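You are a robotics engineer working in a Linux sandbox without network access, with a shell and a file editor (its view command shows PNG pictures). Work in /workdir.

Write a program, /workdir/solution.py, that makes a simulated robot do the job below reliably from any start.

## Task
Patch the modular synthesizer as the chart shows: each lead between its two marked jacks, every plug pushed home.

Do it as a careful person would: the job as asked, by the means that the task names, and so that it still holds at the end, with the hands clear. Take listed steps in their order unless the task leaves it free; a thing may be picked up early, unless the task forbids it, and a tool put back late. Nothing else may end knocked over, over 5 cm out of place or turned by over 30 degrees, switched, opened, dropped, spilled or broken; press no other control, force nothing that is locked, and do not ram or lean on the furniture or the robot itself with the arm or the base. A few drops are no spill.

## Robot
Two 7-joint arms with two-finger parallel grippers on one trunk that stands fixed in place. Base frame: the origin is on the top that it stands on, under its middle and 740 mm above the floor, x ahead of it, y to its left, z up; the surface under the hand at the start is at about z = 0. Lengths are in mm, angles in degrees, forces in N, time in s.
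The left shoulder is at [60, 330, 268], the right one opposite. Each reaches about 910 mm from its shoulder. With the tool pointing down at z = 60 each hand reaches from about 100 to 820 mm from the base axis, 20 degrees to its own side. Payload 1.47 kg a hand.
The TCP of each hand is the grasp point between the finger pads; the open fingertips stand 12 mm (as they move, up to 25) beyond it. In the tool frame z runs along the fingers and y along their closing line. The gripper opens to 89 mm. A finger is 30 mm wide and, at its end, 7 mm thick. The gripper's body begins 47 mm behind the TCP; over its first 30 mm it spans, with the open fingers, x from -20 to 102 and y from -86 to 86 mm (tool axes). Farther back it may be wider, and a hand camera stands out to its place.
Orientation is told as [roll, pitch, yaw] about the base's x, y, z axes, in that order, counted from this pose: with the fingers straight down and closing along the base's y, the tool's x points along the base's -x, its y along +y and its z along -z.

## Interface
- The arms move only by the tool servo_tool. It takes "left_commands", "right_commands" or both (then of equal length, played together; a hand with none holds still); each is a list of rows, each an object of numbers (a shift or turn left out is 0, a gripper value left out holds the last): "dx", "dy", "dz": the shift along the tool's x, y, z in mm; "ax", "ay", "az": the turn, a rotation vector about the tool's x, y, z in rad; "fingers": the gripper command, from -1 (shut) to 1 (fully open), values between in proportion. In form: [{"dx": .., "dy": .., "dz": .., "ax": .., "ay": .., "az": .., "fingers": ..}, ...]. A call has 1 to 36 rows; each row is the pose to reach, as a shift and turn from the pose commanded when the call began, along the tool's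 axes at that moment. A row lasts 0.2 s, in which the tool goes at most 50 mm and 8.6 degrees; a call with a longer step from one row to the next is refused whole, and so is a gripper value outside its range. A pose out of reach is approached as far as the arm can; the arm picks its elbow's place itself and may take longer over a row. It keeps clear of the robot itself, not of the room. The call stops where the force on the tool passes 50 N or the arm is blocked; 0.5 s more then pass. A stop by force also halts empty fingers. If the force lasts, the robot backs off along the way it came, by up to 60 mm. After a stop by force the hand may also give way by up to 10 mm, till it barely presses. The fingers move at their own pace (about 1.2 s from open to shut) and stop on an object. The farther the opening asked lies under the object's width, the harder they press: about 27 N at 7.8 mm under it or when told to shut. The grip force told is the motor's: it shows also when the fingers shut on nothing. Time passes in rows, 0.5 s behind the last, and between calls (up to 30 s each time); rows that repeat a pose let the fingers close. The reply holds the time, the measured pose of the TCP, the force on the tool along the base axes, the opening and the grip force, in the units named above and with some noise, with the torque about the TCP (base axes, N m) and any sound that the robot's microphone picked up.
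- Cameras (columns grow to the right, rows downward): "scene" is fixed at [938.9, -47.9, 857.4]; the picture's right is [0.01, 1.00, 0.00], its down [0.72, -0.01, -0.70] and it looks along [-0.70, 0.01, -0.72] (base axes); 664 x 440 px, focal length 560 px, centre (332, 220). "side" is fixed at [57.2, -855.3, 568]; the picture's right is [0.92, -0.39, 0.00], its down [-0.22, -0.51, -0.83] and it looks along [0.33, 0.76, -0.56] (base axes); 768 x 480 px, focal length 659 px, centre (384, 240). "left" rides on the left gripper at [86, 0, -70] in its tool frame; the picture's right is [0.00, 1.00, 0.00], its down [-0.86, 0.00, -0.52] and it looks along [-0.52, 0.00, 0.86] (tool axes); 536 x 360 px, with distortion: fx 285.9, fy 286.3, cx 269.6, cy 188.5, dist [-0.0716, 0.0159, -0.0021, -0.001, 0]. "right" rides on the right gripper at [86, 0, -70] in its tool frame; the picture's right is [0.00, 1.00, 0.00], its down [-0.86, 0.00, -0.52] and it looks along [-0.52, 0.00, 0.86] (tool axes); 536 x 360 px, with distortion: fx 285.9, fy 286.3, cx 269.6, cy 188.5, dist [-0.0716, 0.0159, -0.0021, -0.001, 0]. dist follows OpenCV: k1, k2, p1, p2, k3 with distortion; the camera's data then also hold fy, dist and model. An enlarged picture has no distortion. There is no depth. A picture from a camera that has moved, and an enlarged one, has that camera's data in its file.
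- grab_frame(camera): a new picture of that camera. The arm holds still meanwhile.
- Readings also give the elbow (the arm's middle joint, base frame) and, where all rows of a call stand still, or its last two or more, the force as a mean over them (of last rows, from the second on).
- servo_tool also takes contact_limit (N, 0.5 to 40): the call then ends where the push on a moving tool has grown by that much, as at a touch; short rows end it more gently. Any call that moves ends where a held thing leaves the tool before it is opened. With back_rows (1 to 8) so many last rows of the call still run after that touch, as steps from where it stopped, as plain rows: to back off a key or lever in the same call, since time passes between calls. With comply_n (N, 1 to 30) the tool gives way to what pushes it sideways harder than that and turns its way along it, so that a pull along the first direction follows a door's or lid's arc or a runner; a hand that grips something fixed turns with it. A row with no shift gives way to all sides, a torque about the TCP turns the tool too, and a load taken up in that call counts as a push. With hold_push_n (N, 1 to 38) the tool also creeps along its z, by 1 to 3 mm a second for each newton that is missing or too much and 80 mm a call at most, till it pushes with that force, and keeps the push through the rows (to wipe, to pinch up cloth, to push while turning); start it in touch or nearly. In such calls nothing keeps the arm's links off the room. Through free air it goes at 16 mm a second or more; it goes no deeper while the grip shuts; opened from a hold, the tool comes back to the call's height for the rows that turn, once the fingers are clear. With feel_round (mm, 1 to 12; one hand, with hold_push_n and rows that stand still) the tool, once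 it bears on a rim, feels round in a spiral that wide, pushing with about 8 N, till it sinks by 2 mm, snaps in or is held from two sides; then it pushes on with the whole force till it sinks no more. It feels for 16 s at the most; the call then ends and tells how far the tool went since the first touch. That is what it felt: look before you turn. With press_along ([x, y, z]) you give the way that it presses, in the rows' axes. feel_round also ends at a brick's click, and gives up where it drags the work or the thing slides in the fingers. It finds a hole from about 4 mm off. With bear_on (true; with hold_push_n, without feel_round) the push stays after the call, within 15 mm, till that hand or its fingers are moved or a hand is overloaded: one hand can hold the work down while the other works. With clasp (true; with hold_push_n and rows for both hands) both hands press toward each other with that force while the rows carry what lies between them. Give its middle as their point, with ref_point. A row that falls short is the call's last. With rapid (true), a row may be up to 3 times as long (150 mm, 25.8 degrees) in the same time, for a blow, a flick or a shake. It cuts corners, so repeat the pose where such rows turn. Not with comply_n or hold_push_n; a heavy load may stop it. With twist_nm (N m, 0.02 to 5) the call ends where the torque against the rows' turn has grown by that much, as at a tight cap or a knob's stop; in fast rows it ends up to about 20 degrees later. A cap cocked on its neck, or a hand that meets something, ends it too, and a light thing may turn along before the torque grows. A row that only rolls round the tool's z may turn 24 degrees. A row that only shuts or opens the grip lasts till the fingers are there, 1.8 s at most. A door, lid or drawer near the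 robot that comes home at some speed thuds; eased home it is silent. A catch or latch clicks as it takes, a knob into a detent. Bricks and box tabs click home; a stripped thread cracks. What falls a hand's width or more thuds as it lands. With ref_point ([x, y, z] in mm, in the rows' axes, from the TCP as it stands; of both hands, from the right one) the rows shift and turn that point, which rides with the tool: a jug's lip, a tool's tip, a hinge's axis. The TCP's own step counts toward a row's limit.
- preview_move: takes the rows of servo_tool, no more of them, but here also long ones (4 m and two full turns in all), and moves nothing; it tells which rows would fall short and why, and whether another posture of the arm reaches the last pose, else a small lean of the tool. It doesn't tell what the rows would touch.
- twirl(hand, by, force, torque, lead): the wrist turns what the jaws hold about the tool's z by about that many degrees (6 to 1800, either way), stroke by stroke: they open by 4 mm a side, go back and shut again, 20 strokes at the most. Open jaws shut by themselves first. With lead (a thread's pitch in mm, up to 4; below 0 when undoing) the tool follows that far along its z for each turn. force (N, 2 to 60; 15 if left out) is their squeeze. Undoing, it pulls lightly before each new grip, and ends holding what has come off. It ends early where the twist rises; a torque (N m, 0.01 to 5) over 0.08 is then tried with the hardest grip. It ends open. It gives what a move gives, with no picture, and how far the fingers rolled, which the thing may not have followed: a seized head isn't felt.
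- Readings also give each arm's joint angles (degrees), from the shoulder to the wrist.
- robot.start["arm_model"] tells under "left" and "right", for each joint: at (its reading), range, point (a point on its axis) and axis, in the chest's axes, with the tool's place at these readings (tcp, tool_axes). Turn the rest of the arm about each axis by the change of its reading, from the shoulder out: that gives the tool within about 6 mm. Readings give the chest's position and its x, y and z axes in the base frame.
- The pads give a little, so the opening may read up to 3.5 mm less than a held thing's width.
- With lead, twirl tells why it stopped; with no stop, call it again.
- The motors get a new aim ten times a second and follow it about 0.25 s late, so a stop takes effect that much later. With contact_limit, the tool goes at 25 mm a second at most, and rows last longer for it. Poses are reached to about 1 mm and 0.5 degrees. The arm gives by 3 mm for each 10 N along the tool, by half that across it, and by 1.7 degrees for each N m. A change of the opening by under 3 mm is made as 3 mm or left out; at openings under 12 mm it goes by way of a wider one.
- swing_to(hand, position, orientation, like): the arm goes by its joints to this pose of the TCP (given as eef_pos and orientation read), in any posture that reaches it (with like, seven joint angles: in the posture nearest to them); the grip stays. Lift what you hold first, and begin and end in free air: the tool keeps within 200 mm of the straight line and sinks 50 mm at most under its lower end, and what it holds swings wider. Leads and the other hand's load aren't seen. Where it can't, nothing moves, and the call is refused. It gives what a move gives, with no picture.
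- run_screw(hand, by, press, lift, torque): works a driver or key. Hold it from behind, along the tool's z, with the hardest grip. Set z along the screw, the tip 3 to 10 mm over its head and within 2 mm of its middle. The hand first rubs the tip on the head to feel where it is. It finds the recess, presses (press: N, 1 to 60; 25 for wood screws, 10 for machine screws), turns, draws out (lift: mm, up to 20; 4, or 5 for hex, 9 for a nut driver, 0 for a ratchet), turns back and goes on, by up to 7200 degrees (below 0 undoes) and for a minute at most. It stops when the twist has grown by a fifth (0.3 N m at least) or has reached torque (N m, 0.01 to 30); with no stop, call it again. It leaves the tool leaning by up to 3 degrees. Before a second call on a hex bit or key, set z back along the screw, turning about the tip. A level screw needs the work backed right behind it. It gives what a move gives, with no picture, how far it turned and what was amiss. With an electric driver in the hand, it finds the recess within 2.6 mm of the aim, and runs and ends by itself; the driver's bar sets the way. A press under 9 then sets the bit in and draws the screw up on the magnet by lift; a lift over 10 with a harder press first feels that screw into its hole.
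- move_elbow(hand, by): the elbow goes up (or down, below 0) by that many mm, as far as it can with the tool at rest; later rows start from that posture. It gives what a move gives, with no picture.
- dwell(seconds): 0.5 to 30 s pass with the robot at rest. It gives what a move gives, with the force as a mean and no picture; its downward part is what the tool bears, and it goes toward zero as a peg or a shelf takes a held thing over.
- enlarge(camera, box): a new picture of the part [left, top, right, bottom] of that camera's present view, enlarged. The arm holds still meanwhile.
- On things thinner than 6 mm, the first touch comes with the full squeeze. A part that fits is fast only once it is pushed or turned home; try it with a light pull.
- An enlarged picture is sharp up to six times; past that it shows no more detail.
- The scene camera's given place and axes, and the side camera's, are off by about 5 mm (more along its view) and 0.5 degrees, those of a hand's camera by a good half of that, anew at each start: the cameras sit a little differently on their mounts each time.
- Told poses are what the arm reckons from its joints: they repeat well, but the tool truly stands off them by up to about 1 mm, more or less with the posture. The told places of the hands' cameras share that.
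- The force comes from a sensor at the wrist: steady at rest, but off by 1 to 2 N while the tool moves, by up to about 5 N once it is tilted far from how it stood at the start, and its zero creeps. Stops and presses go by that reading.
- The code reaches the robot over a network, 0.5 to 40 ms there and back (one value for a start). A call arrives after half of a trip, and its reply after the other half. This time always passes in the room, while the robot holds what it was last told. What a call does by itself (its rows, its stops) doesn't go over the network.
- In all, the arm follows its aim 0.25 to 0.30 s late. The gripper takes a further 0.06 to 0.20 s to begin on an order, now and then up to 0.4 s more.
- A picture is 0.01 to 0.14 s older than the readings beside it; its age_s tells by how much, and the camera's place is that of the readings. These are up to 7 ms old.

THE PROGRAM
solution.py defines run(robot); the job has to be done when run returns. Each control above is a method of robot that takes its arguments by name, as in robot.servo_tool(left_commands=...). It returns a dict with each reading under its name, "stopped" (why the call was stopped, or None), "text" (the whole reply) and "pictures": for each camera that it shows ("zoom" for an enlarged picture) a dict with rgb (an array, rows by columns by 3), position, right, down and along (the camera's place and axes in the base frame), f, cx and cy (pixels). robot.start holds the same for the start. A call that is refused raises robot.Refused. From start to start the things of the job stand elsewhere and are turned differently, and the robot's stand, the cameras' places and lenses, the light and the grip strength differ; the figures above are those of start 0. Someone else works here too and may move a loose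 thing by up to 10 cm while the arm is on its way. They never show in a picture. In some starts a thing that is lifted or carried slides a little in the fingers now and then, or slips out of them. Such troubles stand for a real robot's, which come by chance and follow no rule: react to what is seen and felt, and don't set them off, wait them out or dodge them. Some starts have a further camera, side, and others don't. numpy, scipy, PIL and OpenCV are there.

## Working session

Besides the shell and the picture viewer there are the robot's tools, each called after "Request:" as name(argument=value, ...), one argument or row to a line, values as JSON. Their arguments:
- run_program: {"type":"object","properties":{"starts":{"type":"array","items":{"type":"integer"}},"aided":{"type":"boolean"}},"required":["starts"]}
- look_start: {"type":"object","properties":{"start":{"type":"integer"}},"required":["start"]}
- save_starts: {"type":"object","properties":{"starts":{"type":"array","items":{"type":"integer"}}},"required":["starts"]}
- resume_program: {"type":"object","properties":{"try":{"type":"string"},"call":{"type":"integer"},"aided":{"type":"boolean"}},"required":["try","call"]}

Start 0 reads:
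t: 0.0
left_eef_pos: [374.3, 115.3, 307.8]
left_orientation: [0.0, 0.0, 0.0]
left_wrist_force: [0.0, 0.0, 0.0]
left_torque: [0.0, 0.0, 0.0]
left_grip_width: 88.8
left_grip_force: 0.0
left_joint angles: [50.9, -19.8, -14.1, 123.1, -4.9, 76.2, -141.1]
left_elbow: [37.0, 377.9, 560.9]
right_eef_pos: [396.4, -238.9, 308.5]
right_orientation: [0.0, 0.0, 0.0]
right_wrist_force: [0.0, 0.0, 0.0]
right_torque: [0.0, 0.0, 0.0]
right_grip_width: 88.8
right_grip_force: 0.1
right_joint angles: [75.6, -39.8, -44.2, 126.7, -26.7, 84.8, -138.5]
right_elbow: [55.8, -493.1, 516.7]
chest position: [-0.2, -0.2, 267.9]
chest axes: [[1.0, 0.0004, 0.0], [-0.0004, 1.0, 0.0], [0.0, 0.0, 1.0]]
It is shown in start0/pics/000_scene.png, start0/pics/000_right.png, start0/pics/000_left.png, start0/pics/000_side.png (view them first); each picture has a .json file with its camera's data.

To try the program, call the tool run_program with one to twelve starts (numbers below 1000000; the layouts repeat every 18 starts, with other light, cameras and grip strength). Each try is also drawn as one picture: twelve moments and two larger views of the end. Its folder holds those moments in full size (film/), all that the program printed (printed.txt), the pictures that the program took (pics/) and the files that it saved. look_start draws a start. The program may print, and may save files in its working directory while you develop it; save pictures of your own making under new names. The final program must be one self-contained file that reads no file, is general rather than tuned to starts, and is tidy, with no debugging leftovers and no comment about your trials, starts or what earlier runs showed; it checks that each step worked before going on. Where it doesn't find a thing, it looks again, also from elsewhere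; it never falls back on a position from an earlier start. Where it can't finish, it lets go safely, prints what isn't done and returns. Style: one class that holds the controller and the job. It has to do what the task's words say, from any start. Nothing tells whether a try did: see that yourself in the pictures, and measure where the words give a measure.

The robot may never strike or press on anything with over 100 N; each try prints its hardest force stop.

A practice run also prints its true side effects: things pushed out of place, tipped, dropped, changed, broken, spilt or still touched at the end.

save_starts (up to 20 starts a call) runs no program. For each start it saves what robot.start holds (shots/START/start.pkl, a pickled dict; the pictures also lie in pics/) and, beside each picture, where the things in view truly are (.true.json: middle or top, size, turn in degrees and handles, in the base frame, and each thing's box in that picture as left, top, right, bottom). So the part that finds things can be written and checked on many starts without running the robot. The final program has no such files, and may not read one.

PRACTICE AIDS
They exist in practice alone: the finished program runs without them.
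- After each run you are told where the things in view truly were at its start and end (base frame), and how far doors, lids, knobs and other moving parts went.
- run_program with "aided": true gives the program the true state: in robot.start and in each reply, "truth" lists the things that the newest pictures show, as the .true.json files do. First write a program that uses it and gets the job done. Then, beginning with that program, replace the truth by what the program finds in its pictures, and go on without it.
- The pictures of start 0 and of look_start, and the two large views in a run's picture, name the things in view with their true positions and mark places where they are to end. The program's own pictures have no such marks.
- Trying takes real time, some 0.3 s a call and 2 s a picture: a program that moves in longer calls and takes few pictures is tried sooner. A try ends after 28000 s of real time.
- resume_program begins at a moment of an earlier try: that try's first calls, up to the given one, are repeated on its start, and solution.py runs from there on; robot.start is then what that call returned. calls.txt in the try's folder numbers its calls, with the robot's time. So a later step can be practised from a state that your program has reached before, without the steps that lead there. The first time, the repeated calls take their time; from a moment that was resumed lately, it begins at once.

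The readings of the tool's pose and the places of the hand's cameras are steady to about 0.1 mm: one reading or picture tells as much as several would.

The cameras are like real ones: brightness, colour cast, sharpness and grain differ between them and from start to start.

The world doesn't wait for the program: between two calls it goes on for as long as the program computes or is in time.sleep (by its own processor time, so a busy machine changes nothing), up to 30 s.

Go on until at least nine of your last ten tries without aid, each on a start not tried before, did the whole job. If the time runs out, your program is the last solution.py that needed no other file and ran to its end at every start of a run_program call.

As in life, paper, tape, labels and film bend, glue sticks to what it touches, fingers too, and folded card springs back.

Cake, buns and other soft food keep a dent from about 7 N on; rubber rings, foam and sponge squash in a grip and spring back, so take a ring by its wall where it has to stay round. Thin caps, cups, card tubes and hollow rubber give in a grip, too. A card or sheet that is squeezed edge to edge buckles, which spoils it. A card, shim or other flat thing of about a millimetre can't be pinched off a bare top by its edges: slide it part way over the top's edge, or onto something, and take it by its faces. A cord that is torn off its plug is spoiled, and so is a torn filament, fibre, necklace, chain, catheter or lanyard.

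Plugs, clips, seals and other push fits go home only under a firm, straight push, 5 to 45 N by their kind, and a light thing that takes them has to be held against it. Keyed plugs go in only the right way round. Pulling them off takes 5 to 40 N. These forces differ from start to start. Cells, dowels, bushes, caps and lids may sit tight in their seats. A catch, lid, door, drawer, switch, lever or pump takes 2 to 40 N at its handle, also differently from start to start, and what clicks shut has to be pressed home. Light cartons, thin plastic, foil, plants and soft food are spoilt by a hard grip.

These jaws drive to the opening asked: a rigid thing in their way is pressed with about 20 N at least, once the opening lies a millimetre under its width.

```bash
cd /workdir; ls -laR . | head -50; cat start0/pics/*.json; nproc; free -g; python3 -c "import cv2, scipy, numpy; print(cv2.__version__, scipy.__version__, numpy.__version__)"; pip list 2>/dev/null
```

```text
.:
total 16
drwxr-xr-x  4 agent agent 4096 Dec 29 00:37 .
drwxr-xr-x 22 root  root  4096 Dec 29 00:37 ..
drwxr-xr-x  2 agent agent 4096 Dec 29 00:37 pics
drwxr-xr-x  3 agent agent 4096 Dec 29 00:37 start0

./pics:
total 8
drwxr-xr-x 2 agent agent 4096 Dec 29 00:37 .
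drwxr-xr-x 4 agent agent 4096 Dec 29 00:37 ..

./start0:
total 12
drwxr-xr-x 3 agent agent 4096 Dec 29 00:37 .
drwxr-xr-x 4 agent agent 4096 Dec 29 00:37 ..
drwxr-xr-x 2 agent agent 4096 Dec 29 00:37 pics

./start0/pics:
total 1604
drwxr-xr-x 2 agent agent   4096 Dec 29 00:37 .
drwxr-xr-x 3 agent agent   4096 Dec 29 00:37 ..
-rw-r--r-- 1 agent agent    271 Jan  1  1970 000_left.json
-rw-r--r-- 1 agent agent 247147 Jan  1  1970 000_left.png
-rw-r--r-- 1 agent agent    270 Jan  1  1970 000_right.json
-rw-r--r-- 1 agent agent 296689 Jan  1  1970 000_right.png
-rw-r--r-- 1 agent agent    194 Jan  1  1970 000_scene.json
-rw-r--r-- 1 agent agent 438672 Jan  1  1970 000_scene.png
-rw-r--r-- 1 agent agent    194 Jan  1  1970 000_side.json
-rw-r--r-- 1 agent agent 624742 Jan  1  1970 000_side.png
{"position": [287.5, 115.8, 376.7], "right": [-0.0014, 1.0, -0.0016], "down": [0.8561, 0.002, 0.5168], "along": [0.5168, -0.0007, -0.8561], "f": 285.9, "cx": 269.6, "cy": 188.5, "fy": 286.3, "dist": [-0.0716, 0.0159, -0.0021, -0.001, 0], "model": "radial", "age_s": 0.04}{"position": [310.0, -239.6, 378.3], "right": [-0.0008, 1.0, -0.0018], "down": [0.856, 0.0016, 0.517], "along": [0.517, -0.0011, -0.856], "f": 285.9, "cx": 269.6, "cy": 188.5, "fy": 286.3, "dist": [-0.0716, 0.0159, -0.0021, -0.001, 0], "model": "radial", "age_s": 0.025}{"position": [938.9, -47.9, 857.4], "right": [0.0102, 0.9999, 0.0], "down": [0.7181, -0.0073, -0.6959], "along": [-0.6959, 0.0071, -0.7181], "f": 560.1, "cx": 332.0, "cy": 220.0, "age_s": 0.033}{"position": [57.2, -855.3, 568.0], "right": [0.9201, -0.3916, 0.0], "down": [-0.218, -0.5122, -0.8308], "along": [0.3253, 0.7644, -0.5566], "f": 659.4, "cx": 384.0, "cy": 240.0, "age_s": 0.045}2
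               total        used        free      shared  buff/cache   available
Mem:               3           0           3           0           0           3
Swap:              0           0           0
4.12.0 1.16.1 2.3.5
```

View /workdir/start0/pics/000_scene.png

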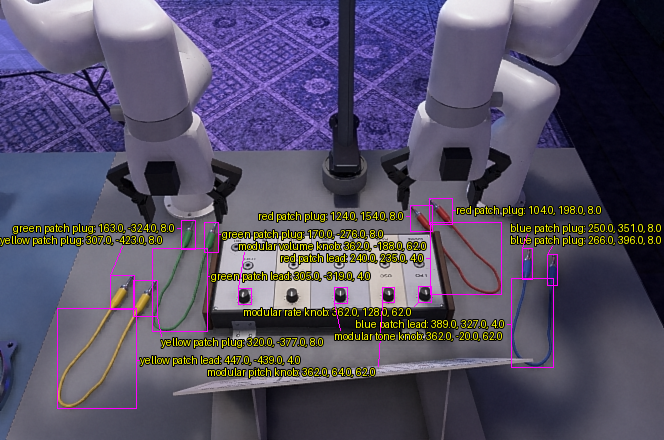

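View /workdir/start0/pics/000_right.png

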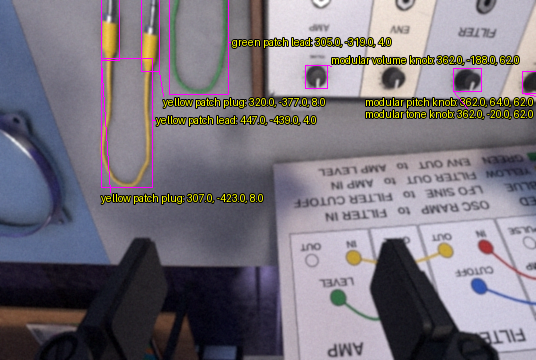

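View /workdir/start0/pics/000_left.png

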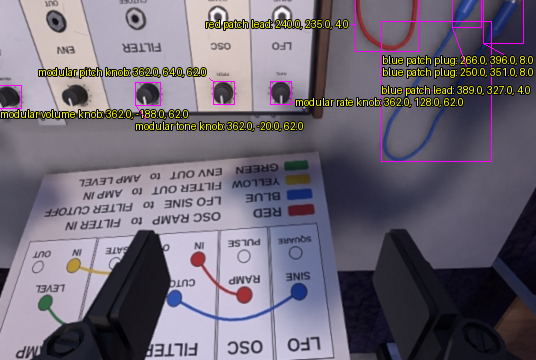

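View /workdir/start0/pics/000_side.png

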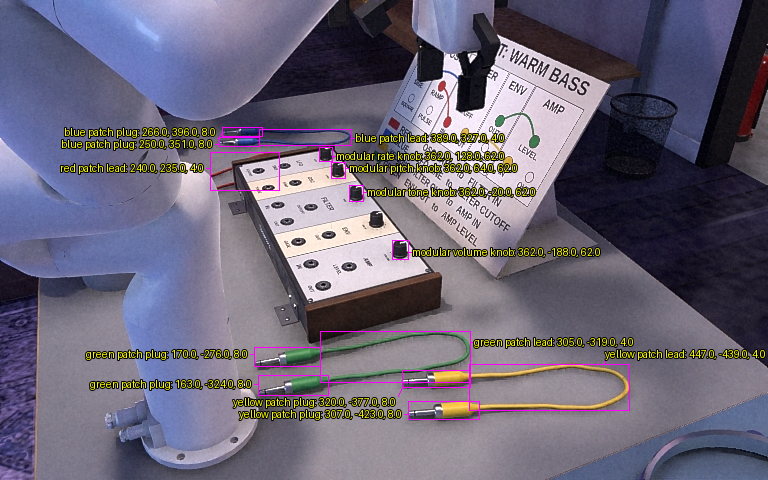

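Request:
save_starts(
  starts=[0,1,2,3,4,5,6,7,8,9,10,11,12,13,14,15,16,17],
)

```text
shots/0: start.pkl, pics/000_scene.true.json, pics/000_right.true.json, pics/000_left.true.json, pics/000_side.true.json
shots/1: start.pkl, pics/000_scene.true.json, pics/000_right.true.json, pics/000_left.true.json, pics/000_side.true.json
shots/2: start.pkl, pics/000_scene.true.json, pics/000_right.true.json, pics/000_left.true.json, pics/000_side.true.json
shots/3: start.pkl, pics/000_scene.true.json, pics/000_right.true.json, pics/000_left.true.json, pics/000_side.true.json
shots/4: start.pkl, pics/000_scene.true.json, pics/000_right.true.json, pics/000_left.true.json, pics/000_side.true.json
shots/5: start.pkl, pics/000_scene.true.json, pics/000_right.true.json, pics/000_left.true.json, pics/000_side.true.json
shots/6: start.pkl, pics/000_scene.true.json, pics/000_right.true.json, pics/000_left.true.json, pics/000_side.true.json
shots/7: start.pkl, pics/000_scene.true.json, pics/000_right.true.json, pics/000_left.true.json, pics/000_side.true.json
shots/8: start.pkl, pics/000_scene.true.json, pics/000_right.true.json, pics/000_left.true.json, pics/000_side.true.json
shots/9: start.pkl, pics/000_scene.true.json, pics/000_right.true.json, pics/000_left.true.json, pics/000_side.true.json
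shots/10: start.pkl, pics/000_scene.true.json, pics/000_right.true.json, pics/000_left.true.json, pics/000_side.true.json
shots/11: start.pkl, pics/000_scene.true.json, pics/000_right.true.json, pics/000_left.true.json, pics/000_side.true.json
shots/12: start.pkl, pics/000_scene.true.json, pics/000_right.true.json, pics/000_left.true.json, pics/000_side.true.json
shots/13: start.pkl, pics/000_scene.true.json, pics/000_right.true.json, pics/000_left.true.json, pics/000_side.true.json
shots/14: start.pkl, pics/000_scene.true.json, pics/000_right.true.json, pics/000_left.true.json, pics/000_side.true.json
shots/15: start.pkl, pics/000_scene.true.json, pics/000_right.true.json, pics/000_left.true.json, pics/000_side.true.json
shots/16: start.pkl, pics/000_scene.true.json, pics/000_right.true.json, pics/000_left.true.json, pics/000_side.true.json
shots/17: start.pkl, pics/000_scene.true.json, pics/000_right.true.json, pics/000_left.true.json, pics/000_side.true.json
```

```bash
cd /workdir; ls shots/0 shots/0/pics; cat shots/0/pics/000_scene.true.json; python3 -c "
import pickle
s=pickle.load(open('shots/0/start.pkl','rb'))
for k,v in s.items():
    if k=='pictures':
        for c,p in v.items(): print(c,{a:(b if a!='rgb' else b.shape) for a,b in p.items()})
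    else: print(k,':',v)
"
```

```text
shots/0:
pics
start.pkl

shots/0/pics:
000_left.json
000_left.png
000_left.true.json
000_right.json
000_right.png
000_right.true.json
000_scene.json
000_scene.png
000_scene.true.json
000_side.json
000_side.png
000_side.true.json
{"time_s": 0.0, "things": [{"name": "red patch lead", "centre": [240.0, 235.0, 4.0], "corners": [[142.0, 216.0, 8.0], [162.0, 172.0, 8.0], [317.0, 253.0, 2.0], [305.0, 285.0, 2.0]], "top_z": 8.0, "box": [430, 222, 501, 294]}, {"name": "red patch plug", "centre": [104.0, 198.0, 8.0], "size": [15.0, 15.0, 72.0], "yaw": -65.0, "tilt": 90, "foot_top_z": [0.0, 15.0], "box": [429, 198, 452, 224]}, {"name": "red patch plug", "centre": [124.0, 154.0, 8.0], "size": [15.0, 15.0, 72.0], "yaw": -65.0, "tilt": 90, "foot_top_z": [0.0, 15.0], "box": [410, 205, 432, 231]}, {"name": "blue patch lead", "centre": [389.0, 327.0, 4.0], "corners": [[289.0, 337.0, 8.0], [452.0, 284.0, 2.0], [466.0, 321.0, 2.0], [305.0, 382.0, 8.0]], "top_z": 8.0, "box": [511, 278, 553, 367]}, {"name": "blue patch plug", "centre": [266.0, 396.0, 8.0], "size": [15.0, 15.0, 72.0], "yaw": -110.0, "tilt": 90, "foot_top_z": [0.0, 15.0], "box": [547, 254, 557, 285]}, {"name": "blue patch plug", "centre": [250.0, 351.0, 8.0], "size": [15.0, 15.0, 72.0], "yaw": -110.0, "tilt": 90, "foot_top_z": [0.0, 15.0], "box": [522, 248, 532, 279]}, {"name": "yellow patch lead", "centre": [447.0, -439.0, 4.0], "corners": [[347.0, -435.0, 8.0], [518.0, -478.0, 2.0], [530.0, -450.0, 2.0], [360.0, -389.0, 8.0]], "top_z": 8.0, "box": [57, 308, 136, 408]}, {"name": "yellow patch plug", "centre": [320.0, -377.0, 8.0], "size": [15.0, 15.0, 72.0], "yaw": -106.0, "tilt": 90, "foot_top_z": [0.0, 15.0], "box": [133, 280, 157, 316]}, {"name": "yellow patch plug", "centre": [307.0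, -423.0, 8.0], "size": [15.0, 15.0, 72.0], "yaw": -106.0, "tilt": 90, "foot_top_z": [0.0, 15.0], "box": [110, 275, 134, 309]}, {"name": "green patch lead", "centre": [305.0, -319.0, 4.0], "corners": [[205.0, -330.0, 8.0], [382.0, -350.0, 2.0], [388.0, -317.0, 2.0], [211.0, -282.0, 8.0]], "top_z": 8.0, "box": [152, 248, 207, 331]}, {"name": "green patch plug", "centre": [170.0, -276.0, 8.0], "size": [15.0, 15.0, 72.0], "yaw": -98.0, "tilt": 90, "foot_top_z": [0.0, 15.0], "box": [204, 222, 218, 252]}, {"name": "green patch plug", "centre": [163.0, -324.0, 8.0], "size": [15.0, 15.0, 72.0], "yaw": -98.0, "tilt": 90, "foot_top_z": [0.0, 15.0], "box": [181, 220, 195, 249]}, {"name": "modular rate knob", "centre": [362.0, 128.0, 62.0], "handles": [[362.0, 128.0, 64.0]], "moves": "turns", "axis": [0.0, 0.0, -1.0], "pivot": [362.0, 128.0, 52.0], "now": 135.0, "shut_open": [0.0, 270.0], "box": [418, 286, 431, 302]}, {"name": "modular pitch knob", "centre": [362.0, 64.0, 62.0], "handles": [[362.0, 64.0, 64.0]], "moves": "turns", "axis": [0.0, 0.0, -1.0], "pivot": [362.0, 64.0, 52.0], "now": 135.0, "shut_open": [0.0, 270.0], "box": [382, 287, 394, 302]}, {"name": "modular volume knob", "centre": [362.0, -188.0, 62.0], "handles": [[362.0, -188.0, 64.0]], "moves": "turns", "axis": [0.0, 0.0, -1.0], "pivot": [362.0, -188.0, 52.0], "now": 135.0, "shut_open": [0.0, 270.0], "box": [238, 288, 251, 304]}, {"name": "modular tone knob", "centre": [362.0, -20.0, 62.0], "handles": [[362.0, -20.0, 64.0]], "moves": "turns", "axis": [0.0, 0.0, -1.0], "pivot": [362.0, -20.0, 52.0], "now": 135.0, "shut_open": [0.0, 270.0], "box": [334, 287, 347, 303]}]}stopped : None
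text : t: 0.0
left_eef_pos: [374.3, 115.3, 307.8]
left_orientation: [0.0, 0.0, 0.0]
left_wrist_force: [0.0, 0.0, 0.0]
left_torque: [0.0, 0.0, 0.0]
left_grip_width: 88.8
left_grip_force: 0.0
left_joint angles: [50.9, -19.8, -14.1, 123.1, -4.9, 76.2, -141.1]
left_elbow: [37.0, 377.9, 560.9]
right_eef_pos: [396.4, -238.9, 308.5]
right_orientation: [0.0, 0.0, 0.0]
right_wrist_force: [0.0, 0.0, 0.0]
right_torque: [0.0, 0.0, 0.0]
right_grip_width: 88.8
right_grip_force: 0.1
right_joint angles: [75.6, -39.8, -44.2, 126.7, -26.7, 84.8, -138.5]
right_elbow: [55.8, -493.1, 516.7]
chest position: [-0.2, -0.2, 267.9]
chest axes: [[1.0, 0.0004, 0.0], [-0.0004, 1.0, 0.0], [0.0, 0.0, 1.0]]
t : 0.0
left_eef_pos : [374.3, 115.3, 307.8]
left_orientation : [0.0, 0.0, 0.0]
left_wrist_force : [0.0, 0.0, 0.0]
left_torque : [0.0, 0.0, 0.0]
left_grip_width : 88.8
left_grip_force : 0.0
left_joint angles : [50.9, -19.8, -14.1, 123.1, -4.9, 76.2, -141.1]
left_elbow : [37.0, 377.9, 560.9]
right_eef_pos : [396.4, -238.9, 308.5]
right_orientation : [0.0, 0.0, 0.0]
right_wrist_force : [0.0, 0.0, 0.0]
right_torque : [0.0, 0.0, 0.0]
right_grip_width : 88.8
right_grip_force : 0.1
right_joint angles : [75.6, -39.8, -44.2, 126.7, -26.7, 84.8, -138.5]
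right_elbow : [55.8, -493.1, 516.7]
chest position : [-0.2, -0.2, 267.9]
chest axes : [[1.0, 0.0004, 0.0], [-0.0004, 1.0, 0.0], [0.0, 0.0, 1.0]]
scene {'position': array([938.9, -47.9, 857.4]), 'right': array([0.0102, 0.9999, 0.    ]), 'down': array([ 0.7181, -0.0073, -0.6959]), 'along': array([-0.6959,  0.0071, -0.7181]), 'f': 560.1, 'cx': 332.0, 'cy': 220.0, 'age_s': 0.033, 'rgb': (440, 664, 3)}
right {'position': array([ 310. , -239.6,  378.3]), 'right': array([-8.0e-04,  1.0e+00, -1.8e-03]), 'down': array([0.856 , 0.0016, 0.517 ]), 'along': array([ 0.517 , -0.0011, -0.856 ]), 'f': 285.9, 'cx': 269.6, 'cy': 188.5, 'fy': 286.3, 'dist': array([-0.0716,  0.0159, -0.0021, -0.001 ,  0.    ]), 'model': 'radial', 'age_s': 0.025, 'rgb': (360, 536, 3)}
left {'position': array([287.5, 115.8, 376.7]), 'right': array([-0.0014,  1.    , -0.0016]), 'down': array([0.8561, 0.002 , 0.5168]), 'along': array([ 5.168e-01, -7.000e-04, -8.561e-01]), 'f': 285.9, 'cx': 269.6, 'cy': 188.5, 'fy': 286.3, 'dist': array([-0.0716,  0.0159, -0.0021, -0.001 ,  0.    ]), 'model': 'radial', 'age_s': 0.04, 'rgb': (360, 536, 3)}
side {'position': array([  57.2, -855.3,  568. ]), 'right': array([ 0.9201, -0.3916,  0.    ]), 'down': array([-0.218 , -0.5122, -0.8308]), 'along': array([ 0.3253,  0.7644, -0.5566]), 'f': 659.4, 'cx': 384.0, 'cy': 240.0, 'age_s': 0.045, 'rgb': (480, 768, 3)}
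arm_model : {'left': {'at': [50.95, -19.84, -14.07, 123.07, -4.87, 76.23, -141.14], 'range': [[-175.0, 175.0], [-116.0, 118.0], [-175.0, 175.0], [-3.0, 181.0], [-175.0, 175.0], [-95.0, 178.0], [-175.0, 175.0]], 'point': [[60.0, 330.0, 0.0], [60.0, 330.0, 0.0], [-2.7, 407.2, 275.6], [37.4, 378.1, 292.9], [315.0, 163.0, 286.6], [315.0, 163.0, 286.6], [374.2, 115.3, 189.6]], 'axis': [[0.0, 0.0, -1.0], [0.7765, 0.6301, 0.0], [0.2138, -0.2636, -0.9406], [0.6092, 0.7887, -0.0825], [-0.7566, 0.6092, 0.2375], [0.6272, 0.7789, 0.0], [-0.0005, 0.0003, 1.0]], 'slides': [False, False, False, False, False, False, False], 'tcp': [374.3, 115.3, 39.8], 'tool_axes': [[-1.0, -0.0004, -0.0005], [-0.0004, 1.0, -0.0003], [0.0005, -0.0003, -1.0]]}, 'right': {'at': [75.59, -39.83, -44.2, 126.69, -26.68, 84.8, -138.53], 'range': [[-175.0, 175.0], [-116.0, 118.0], [-175.0, 175.0], [-3.0, 181.0], [-175.0, 175.0], [-95.0, 178.0], [-175.0, 175.0]], 'point': [[60.0, -330.0, 0.0], [60.0, -330.0, 0.0], [13.3, -511.8, 225.0], [55.9, -492.9, 249.1], [339.3, -289.0, 287.1], [339.3, -289.0, 287.1], [396.3, -238.8, 190.2]], 'axis': [[0.0, 0.0, 1.0], [-0.9686, 0.2488, 0.0], [-0.1594, -0.6204, 0.7679], [-0.5612, 0.6969, 0.4466], [0.7465, 0.6592, -0.0905], [-0.6619, 0.7496, -0.0007], [0.0006, -0.0004, -1.0]], 'slides': [False, False, False, False, False, False, False], 'tcp': [396.4, -238.8, 40.4], 'tool_axes': [[-1.0, 0.0003, -0.0006], [0.0003, 1.0, -0.0004], [0.0006, -0.0004, -1.0]]}}
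```

```bash
cd /workdir; mkdir -p v; python3 -c "
from PIL import Image
import glob
for cam,sz in (('scene',(664,440)),('side',(768,480))):
  for part in range(3):
    W=Image.new('RGB',(sz[0]*2,sz[1]*3))
    for i in range(6):
        W.paste(Image.open(f'shots/{part*6+i}/pics/000_{cam}.png').resize(sz),((i%2)*sz[0],(i//2)*sz[1]))
    W.save(f'v/{cam}{part}.png')
"; for i in $(seq 0 17); do cat shots/$i/pics/000_scene.json; echo; done;  for i in $(seq 0 17); do cat shots/$i/pics/000_left.json; echo; done
```

```text
{"position": [938.9, -47.9, 857.4], "right": [0.0102, 0.9999, 0.0], "down": [0.7181, -0.0073, -0.6959], "along": [-0.6959, 0.0071, -0.7181], "f": 560.1, "cx": 332.0, "cy": 220.0, "age_s": 0.033}
{"position": [857.1, -142.4, 936.0], "right": [0.2682, 0.9634, 0.0], "down": [0.7697, -0.2142, -0.6014], "along": [-0.5794, 0.1613, -0.799], "f": 574.1, "cx": 332.0, "cy": 220.0, "age_s": 0.106}
{"position": [819.3, 277.9, 857.9], "right": [-0.4822, 0.8761, 0.0], "down": [0.6861, 0.3776, -0.6219], "along": [-0.5448, -0.2998, -0.7831], "f": 534.0, "cx": 332.0, "cy": 220.0, "age_s": 0.041}
{"position": [768.4, 247.5, 909.5], "right": [-0.5556, 0.8315, 0.0], "down": [0.6888, 0.4603, -0.56], "along": [-0.4657, -0.3111, -0.8285], "f": 531.5, "cx": 332.0, "cy": 220.0, "age_s": 0.045}
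{"position": [789.5, -488.7, 745.3], "right": [0.6025, 0.7981, 0.0], "down": [0.5541, -0.4183, -0.7197], "along": [-0.5744, 0.4336, -0.6943], "f": 505.6, "cx": 332.0, "cy": 220.0, "age_s": 0.076}
{"position": [928.6, 402.0, 746.6], "right": [-0.5003, 0.8659, 0.0], "down": [0.5637, 0.3257, -0.7591], "along": [-0.6573, -0.3797, -0.651], "f": 594.8, "cx": 332.0, "cy": 220.0, "age_s": 0.064}
{"position": [1016.4, -150.3, 789.5], "right": [0.162, 0.9868, 0.0], "down": [0.6438, -0.1057, -0.7579], "along": [-0.7479, 0.1228, -0.6524], "f": 555.0, "cx": 332.0, "cy": 220.0, "age_s": 0.081}
{"position": [1006.3, -675.1, 1000.5], "right": [0.6452, 0.764, 0.0], "down": [0.5292, -0.447, -0.7212], "along": [-0.551, 0.4653, -0.6927], "f": 604.4, "cx": 332.0, "cy": 220.0, "age_s": 0.048}
{"position": [799.0, 533.6, 853.1], "right": [-0.6457, 0.7636, 0.0], "down": [0.6054, 0.5119, -0.6095], "along": [-0.4654, -0.3935, -0.7928], "f": 463.6, "cx": 332.0, "cy": 220.0, "age_s": 0.097}
{"position": [-11.5, -415.0, 930.9], "right": [0.8221, -0.5693, 0.0], "down": [-0.4665, -0.6738, -0.573], "along": [0.3262, 0.4711, -0.8195], "f": 475.7, "cx": 332.0, "cy": 220.0, "age_s": 0.021}
{"position": [819.5, 341.4, 954.6], "right": [-0.4432, 0.8964, 0.0], "down": [0.7452, 0.3685, -0.5558], "along": [-0.4982, -0.2464, -0.8313], "f": 583.4, "cx": 332.0, "cy": 220.0, "age_s": 0.113}
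{"position": [314.7, 1101.8, 827.0], "right": [-1.0, 0.0023, 0.0], "down": [0.0014, 0.5945, -0.8041], "along": [-0.0018, -0.8041, -0.5945], "f": 604.4, "cx": 332.0, "cy": 220.0, "age_s": 0.037}
{"position": [799.6, 365.4, 845.2], "right": [-0.6262, 0.7797, 0.0], "down": [0.5999, 0.4818, -0.6388], "along": [-0.498, -0.4, -0.7694], "f": 483.4, "cx": 332.0, "cy": 220.0, "age_s": 0.094}
{"position": [1281.0, -172.0, 1028.7], "right": [0.1362, 0.9907, 0.0], "down": [0.6585, -0.0905, -0.7471], "along": [-0.7402, 0.1018, -0.6647], "f": 604.4, "cx": 332.0, "cy": 220.0, "age_s": 0.092}
{"position": [886.7, -235.8, 795.0], "right": [0.2872, 0.9579, 0.0], "down": [0.6648, -0.1993, -0.72], "along": [-0.6897, 0.2068, -0.694], "f": 544.4, "cx": 332.0, "cy": 220.0, "age_s": 0.038}
{"position": [1347.4, 56.8, 940.9], "right": [-0.0453, 0.999, 0.0], "down": [0.5832, 0.0264, -0.8119], "along": [-0.8111, -0.0368, -0.5838], "f": 604.4, "cx": 332.0, "cy": 220.0, "age_s": 0.111}
{"position": [668.2, -404.5, 917.5], "right": [0.7585, 0.6516, 0.0], "down": [0.5435, -0.6327, -0.5517], "along": [-0.3595, 0.4185, -0.8341], "f": 463.5, "cx": 332.0, "cy": 220.0, "age_s": 0.105}
{"position": [1073.4, 152.5, 683.9], "right": [-0.173, 0.9849, 0.0], "down": [0.575, 0.101, -0.8119], "along": [-0.7996, -0.1404, -0.5838], "f": 547.4, "cx": 332.0, "cy": 220.0, "age_s": 0.073}
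{"position": [287.5, 115.8, 376.7], "right": [-0.0014, 1.0, -0.0016], "down": [0.8561, 0.002, 0.5168], "along": [0.5168, -0.0007, -0.8561], "f": 285.9, "cx": 269.6, "cy": 188.5, "fy": 286.3, "dist": [-0.0716, 0.0159, -0.0021, -0.001, 0], "model": "radial", "age_s": 0.04}
{"position": [336.8, 187.0, 369.5], "right": [-0.0015, 1.0, 0.0], "down": [0.8562, 0.0012, 0.5168], "along": [0.5168, 0.0009, -0.8562], "f": 285.9, "cx": 269.6, "cy": 188.5, "fy": 286.3, "dist": [-0.0716, 0.0159, -0.0021, -0.001, 0], "model": "radial", "age_s": 0.047}
{"position": [296.3, 86.3, 401.8], "right": [-0.001, 1.0, 0.001], "down": [0.8552, 0.0005, 0.5182], "along": [0.5182, 0.0014, -0.8552], "f": 285.9, "cx": 269.6, "cy": 188.5, "fy": 286.3, "dist": [-0.0716, 0.0159, -0.0021, -0.001, 0], "model": "radial", "age_s": 0.033}
{"position": [300.5, 58.6, 362.6], "right": [0.0001, 1.0, -0.0023], "down": [0.8555, 0.001, 0.5178], "along": [0.5178, -0.0021, -0.8555], "f": 285.9, "cx": 269.6, "cy": 188.5, "fy": 286.3, "dist": [-0.0716, 0.0159, -0.0021, -0.001, 0], "model": "radial", "age_s": 0.041}
{"position": [339.1, 183.1, 363.1], "right": [0.0001, 1.0, -0.0017], "down": [0.8556, 0.0008, 0.5176], "along": [0.5176, -0.0015, -0.8556], "f": 285.9, "cx": 269.6, "cy": 188.5, "fy": 286.3, "dist": [-0.0716, 0.0159, -0.0021, -0.001, 0], "model": "radial", "age_s": 0.065}
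{"position": [366.2, 227.5, 363.9], "right": [0.0002, 1.0, 0.0013], "down": [0.8548, -0.0009, 0.519], "along": [0.519, 0.0011, -0.8548], "f": 285.9, "cx": 269.6, "cy": 188.5, "fy": 286.3, "dist": [-0.0716, 0.0159, -0.0021, -0.001, 0], "model": "radial", "age_s": 0.028}
{"position": [295.5, 90.1, 359.3], "right": [-0.0015, 1.0, -0.0007], "down": [0.8555, 0.0017, 0.5178], "along": [0.5178, 0.0001, -0.8555], "f": 285.9, "cx": 269.6, "cy": 188.5, "fy": 286.3, "dist": [-0.0716, 0.0159, -0.0021, -0.001, 0], "model": "radial", "age_s": 0.034}
{"position": [364.9, 103.2, 338.7], "right": [-0.0036, 1.0, -0.0017], "down": [0.8558, 0.0039, 0.5172], "along": [0.5172, 0.0003, -0.8558], "f": 285.9, "cx": 269.6, "cy": 188.5, "fy": 286.3, "dist": [-0.0716, 0.0159, -0.0021, -0.001, 0], "model": "radial", "age_s": 0.037}
{"position": [297.6, 257.4, 381.3], "right": [-0.0007, 1.0, 0.0011], "down": [0.8537, 0.0001, 0.5208], "along": [0.5208, 0.0013, -0.8537], "f": 285.9, "cx": 269.6, "cy": 188.5, "fy": 286.3, "dist": [-0.0716, 0.0159, -0.0021, -0.001, 0], "model": "radial", "age_s": 0.048}
{"position": [279.3, 139.9, 406.4], "right": [-0.0019, 1.0, -0.0021], "down": [0.8546, 0.0027, 0.5193], "along": [0.5193, -0.0009, -0.8546], "f": 285.9, "cx": 269.6, "cy": 188.5, "fy": 286.3, "dist": [-0.0716, 0.0159, -0.0021, -0.001, 0], "model": "radial", "age_s": 0.037}
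{"position": [330.1, 201.9, 345.8], "right": [-0.0013, 1.0, 0.0001], "down": [0.8554, 0.0011, 0.518], "along": [0.518, 0.0008, -0.8554], "f": 285.9, "cx": 269.6, "cy": 188.5, "fy": 286.3, "dist": [-0.0716, 0.0159, -0.0021, -0.001, 0], "model": "radial", "age_s": 0.055}
{"position": [323.0, 217.5, 377.9], "right": [-0.0012, 1.0, 0.0003], "down": [0.8566, 0.0009, 0.516], "along": [0.516, 0.0008, -0.8566], "f": 285.9, "cx": 269.6, "cy": 188.5, "fy": 286.3, "dist": [-0.0716, 0.0159, -0.0021, -0.001, 0], "model": "radial", "age_s": 0.027}
{"position": [302.1, 54.8, 363.1], "right": [-0.0016, 1.0, -0.0018], "down": [0.8568, 0.0023, 0.5156], "along": [0.5156, -0.0006, -0.8568], "f": 285.9, "cx": 269.6, "cy": 188.5, "fy": 286.3, "dist": [-0.0716, 0.0159, -0.0021, -0.001, 0], "model": "radial", "age_s": 0.09}
{"position": [356.8, 133.4, 339.4], "right": [-0.0013, 1.0, -0.0012], "down": [0.8561, 0.0018, 0.5168], "along": [0.5168, -0.0004, -0.8561], "f": 285.9, "cx": 269.6, "cy": 188.5, "fy": 286.3, "dist": [-0.0716, 0.0159, -0.0021, -0.001, 0], "model": "radial", "age_s": 0.105}
{"position": [290.5, 107.2, 396.0], "right": [-0.0031, 1.0, -0.0017], "down": [0.8555, 0.0035, 0.5179], "along": [0.5179, 0.0001, -0.8555], "f": 285.9, "cx": 269.6, "cy": 188.5, "fy": 286.3, "dist": [-0.0716, 0.0159, -0.0021, -0.001, 0], "model": "radial", "age_s": 0.039}
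{"position": [331.6, 198.2, 339.4], "right": [-0.0005, 1.0, -0.0002], "down": [0.8557, 0.0005, 0.5175], "along": [0.5175, 0.0002, -0.8557], "f": 285.9, "cx": 269.6, "cy": 188.5, "fy": 286.3, "dist": [-0.0716, 0.0159, -0.0021, -0.001, 0], "model": "radial", "age_s": 0.105}
{"position": [243.1, 211.5, 423.9], "right": [-0.0019, 1.0, -0.0005], "down": [0.8564, 0.0019, 0.5163], "along": [0.5163, 0.0006, -0.8564], "f": 285.9, "cx": 269.6, "cy": 188.5, "fy": 286.3, "dist": [-0.0716, 0.0159, -0.0021, -0.001, 0], "model": "radial", "age_s": 0.032}
{"position": [349.5, 155.4, 334.0], "right": [-0.001, 1.0, -0.0001], "down": [0.8568, 0.0009, 0.5156], "along": [0.5156, 0.0005, -0.8568], "f": 285.9, "cx": 269.6, "cy": 188.5, "fy": 286.3, "dist": [-0.0716, 0.0159, -0.0021, -0.001, 0], "model": "radial", "age_s": 0.042}
```

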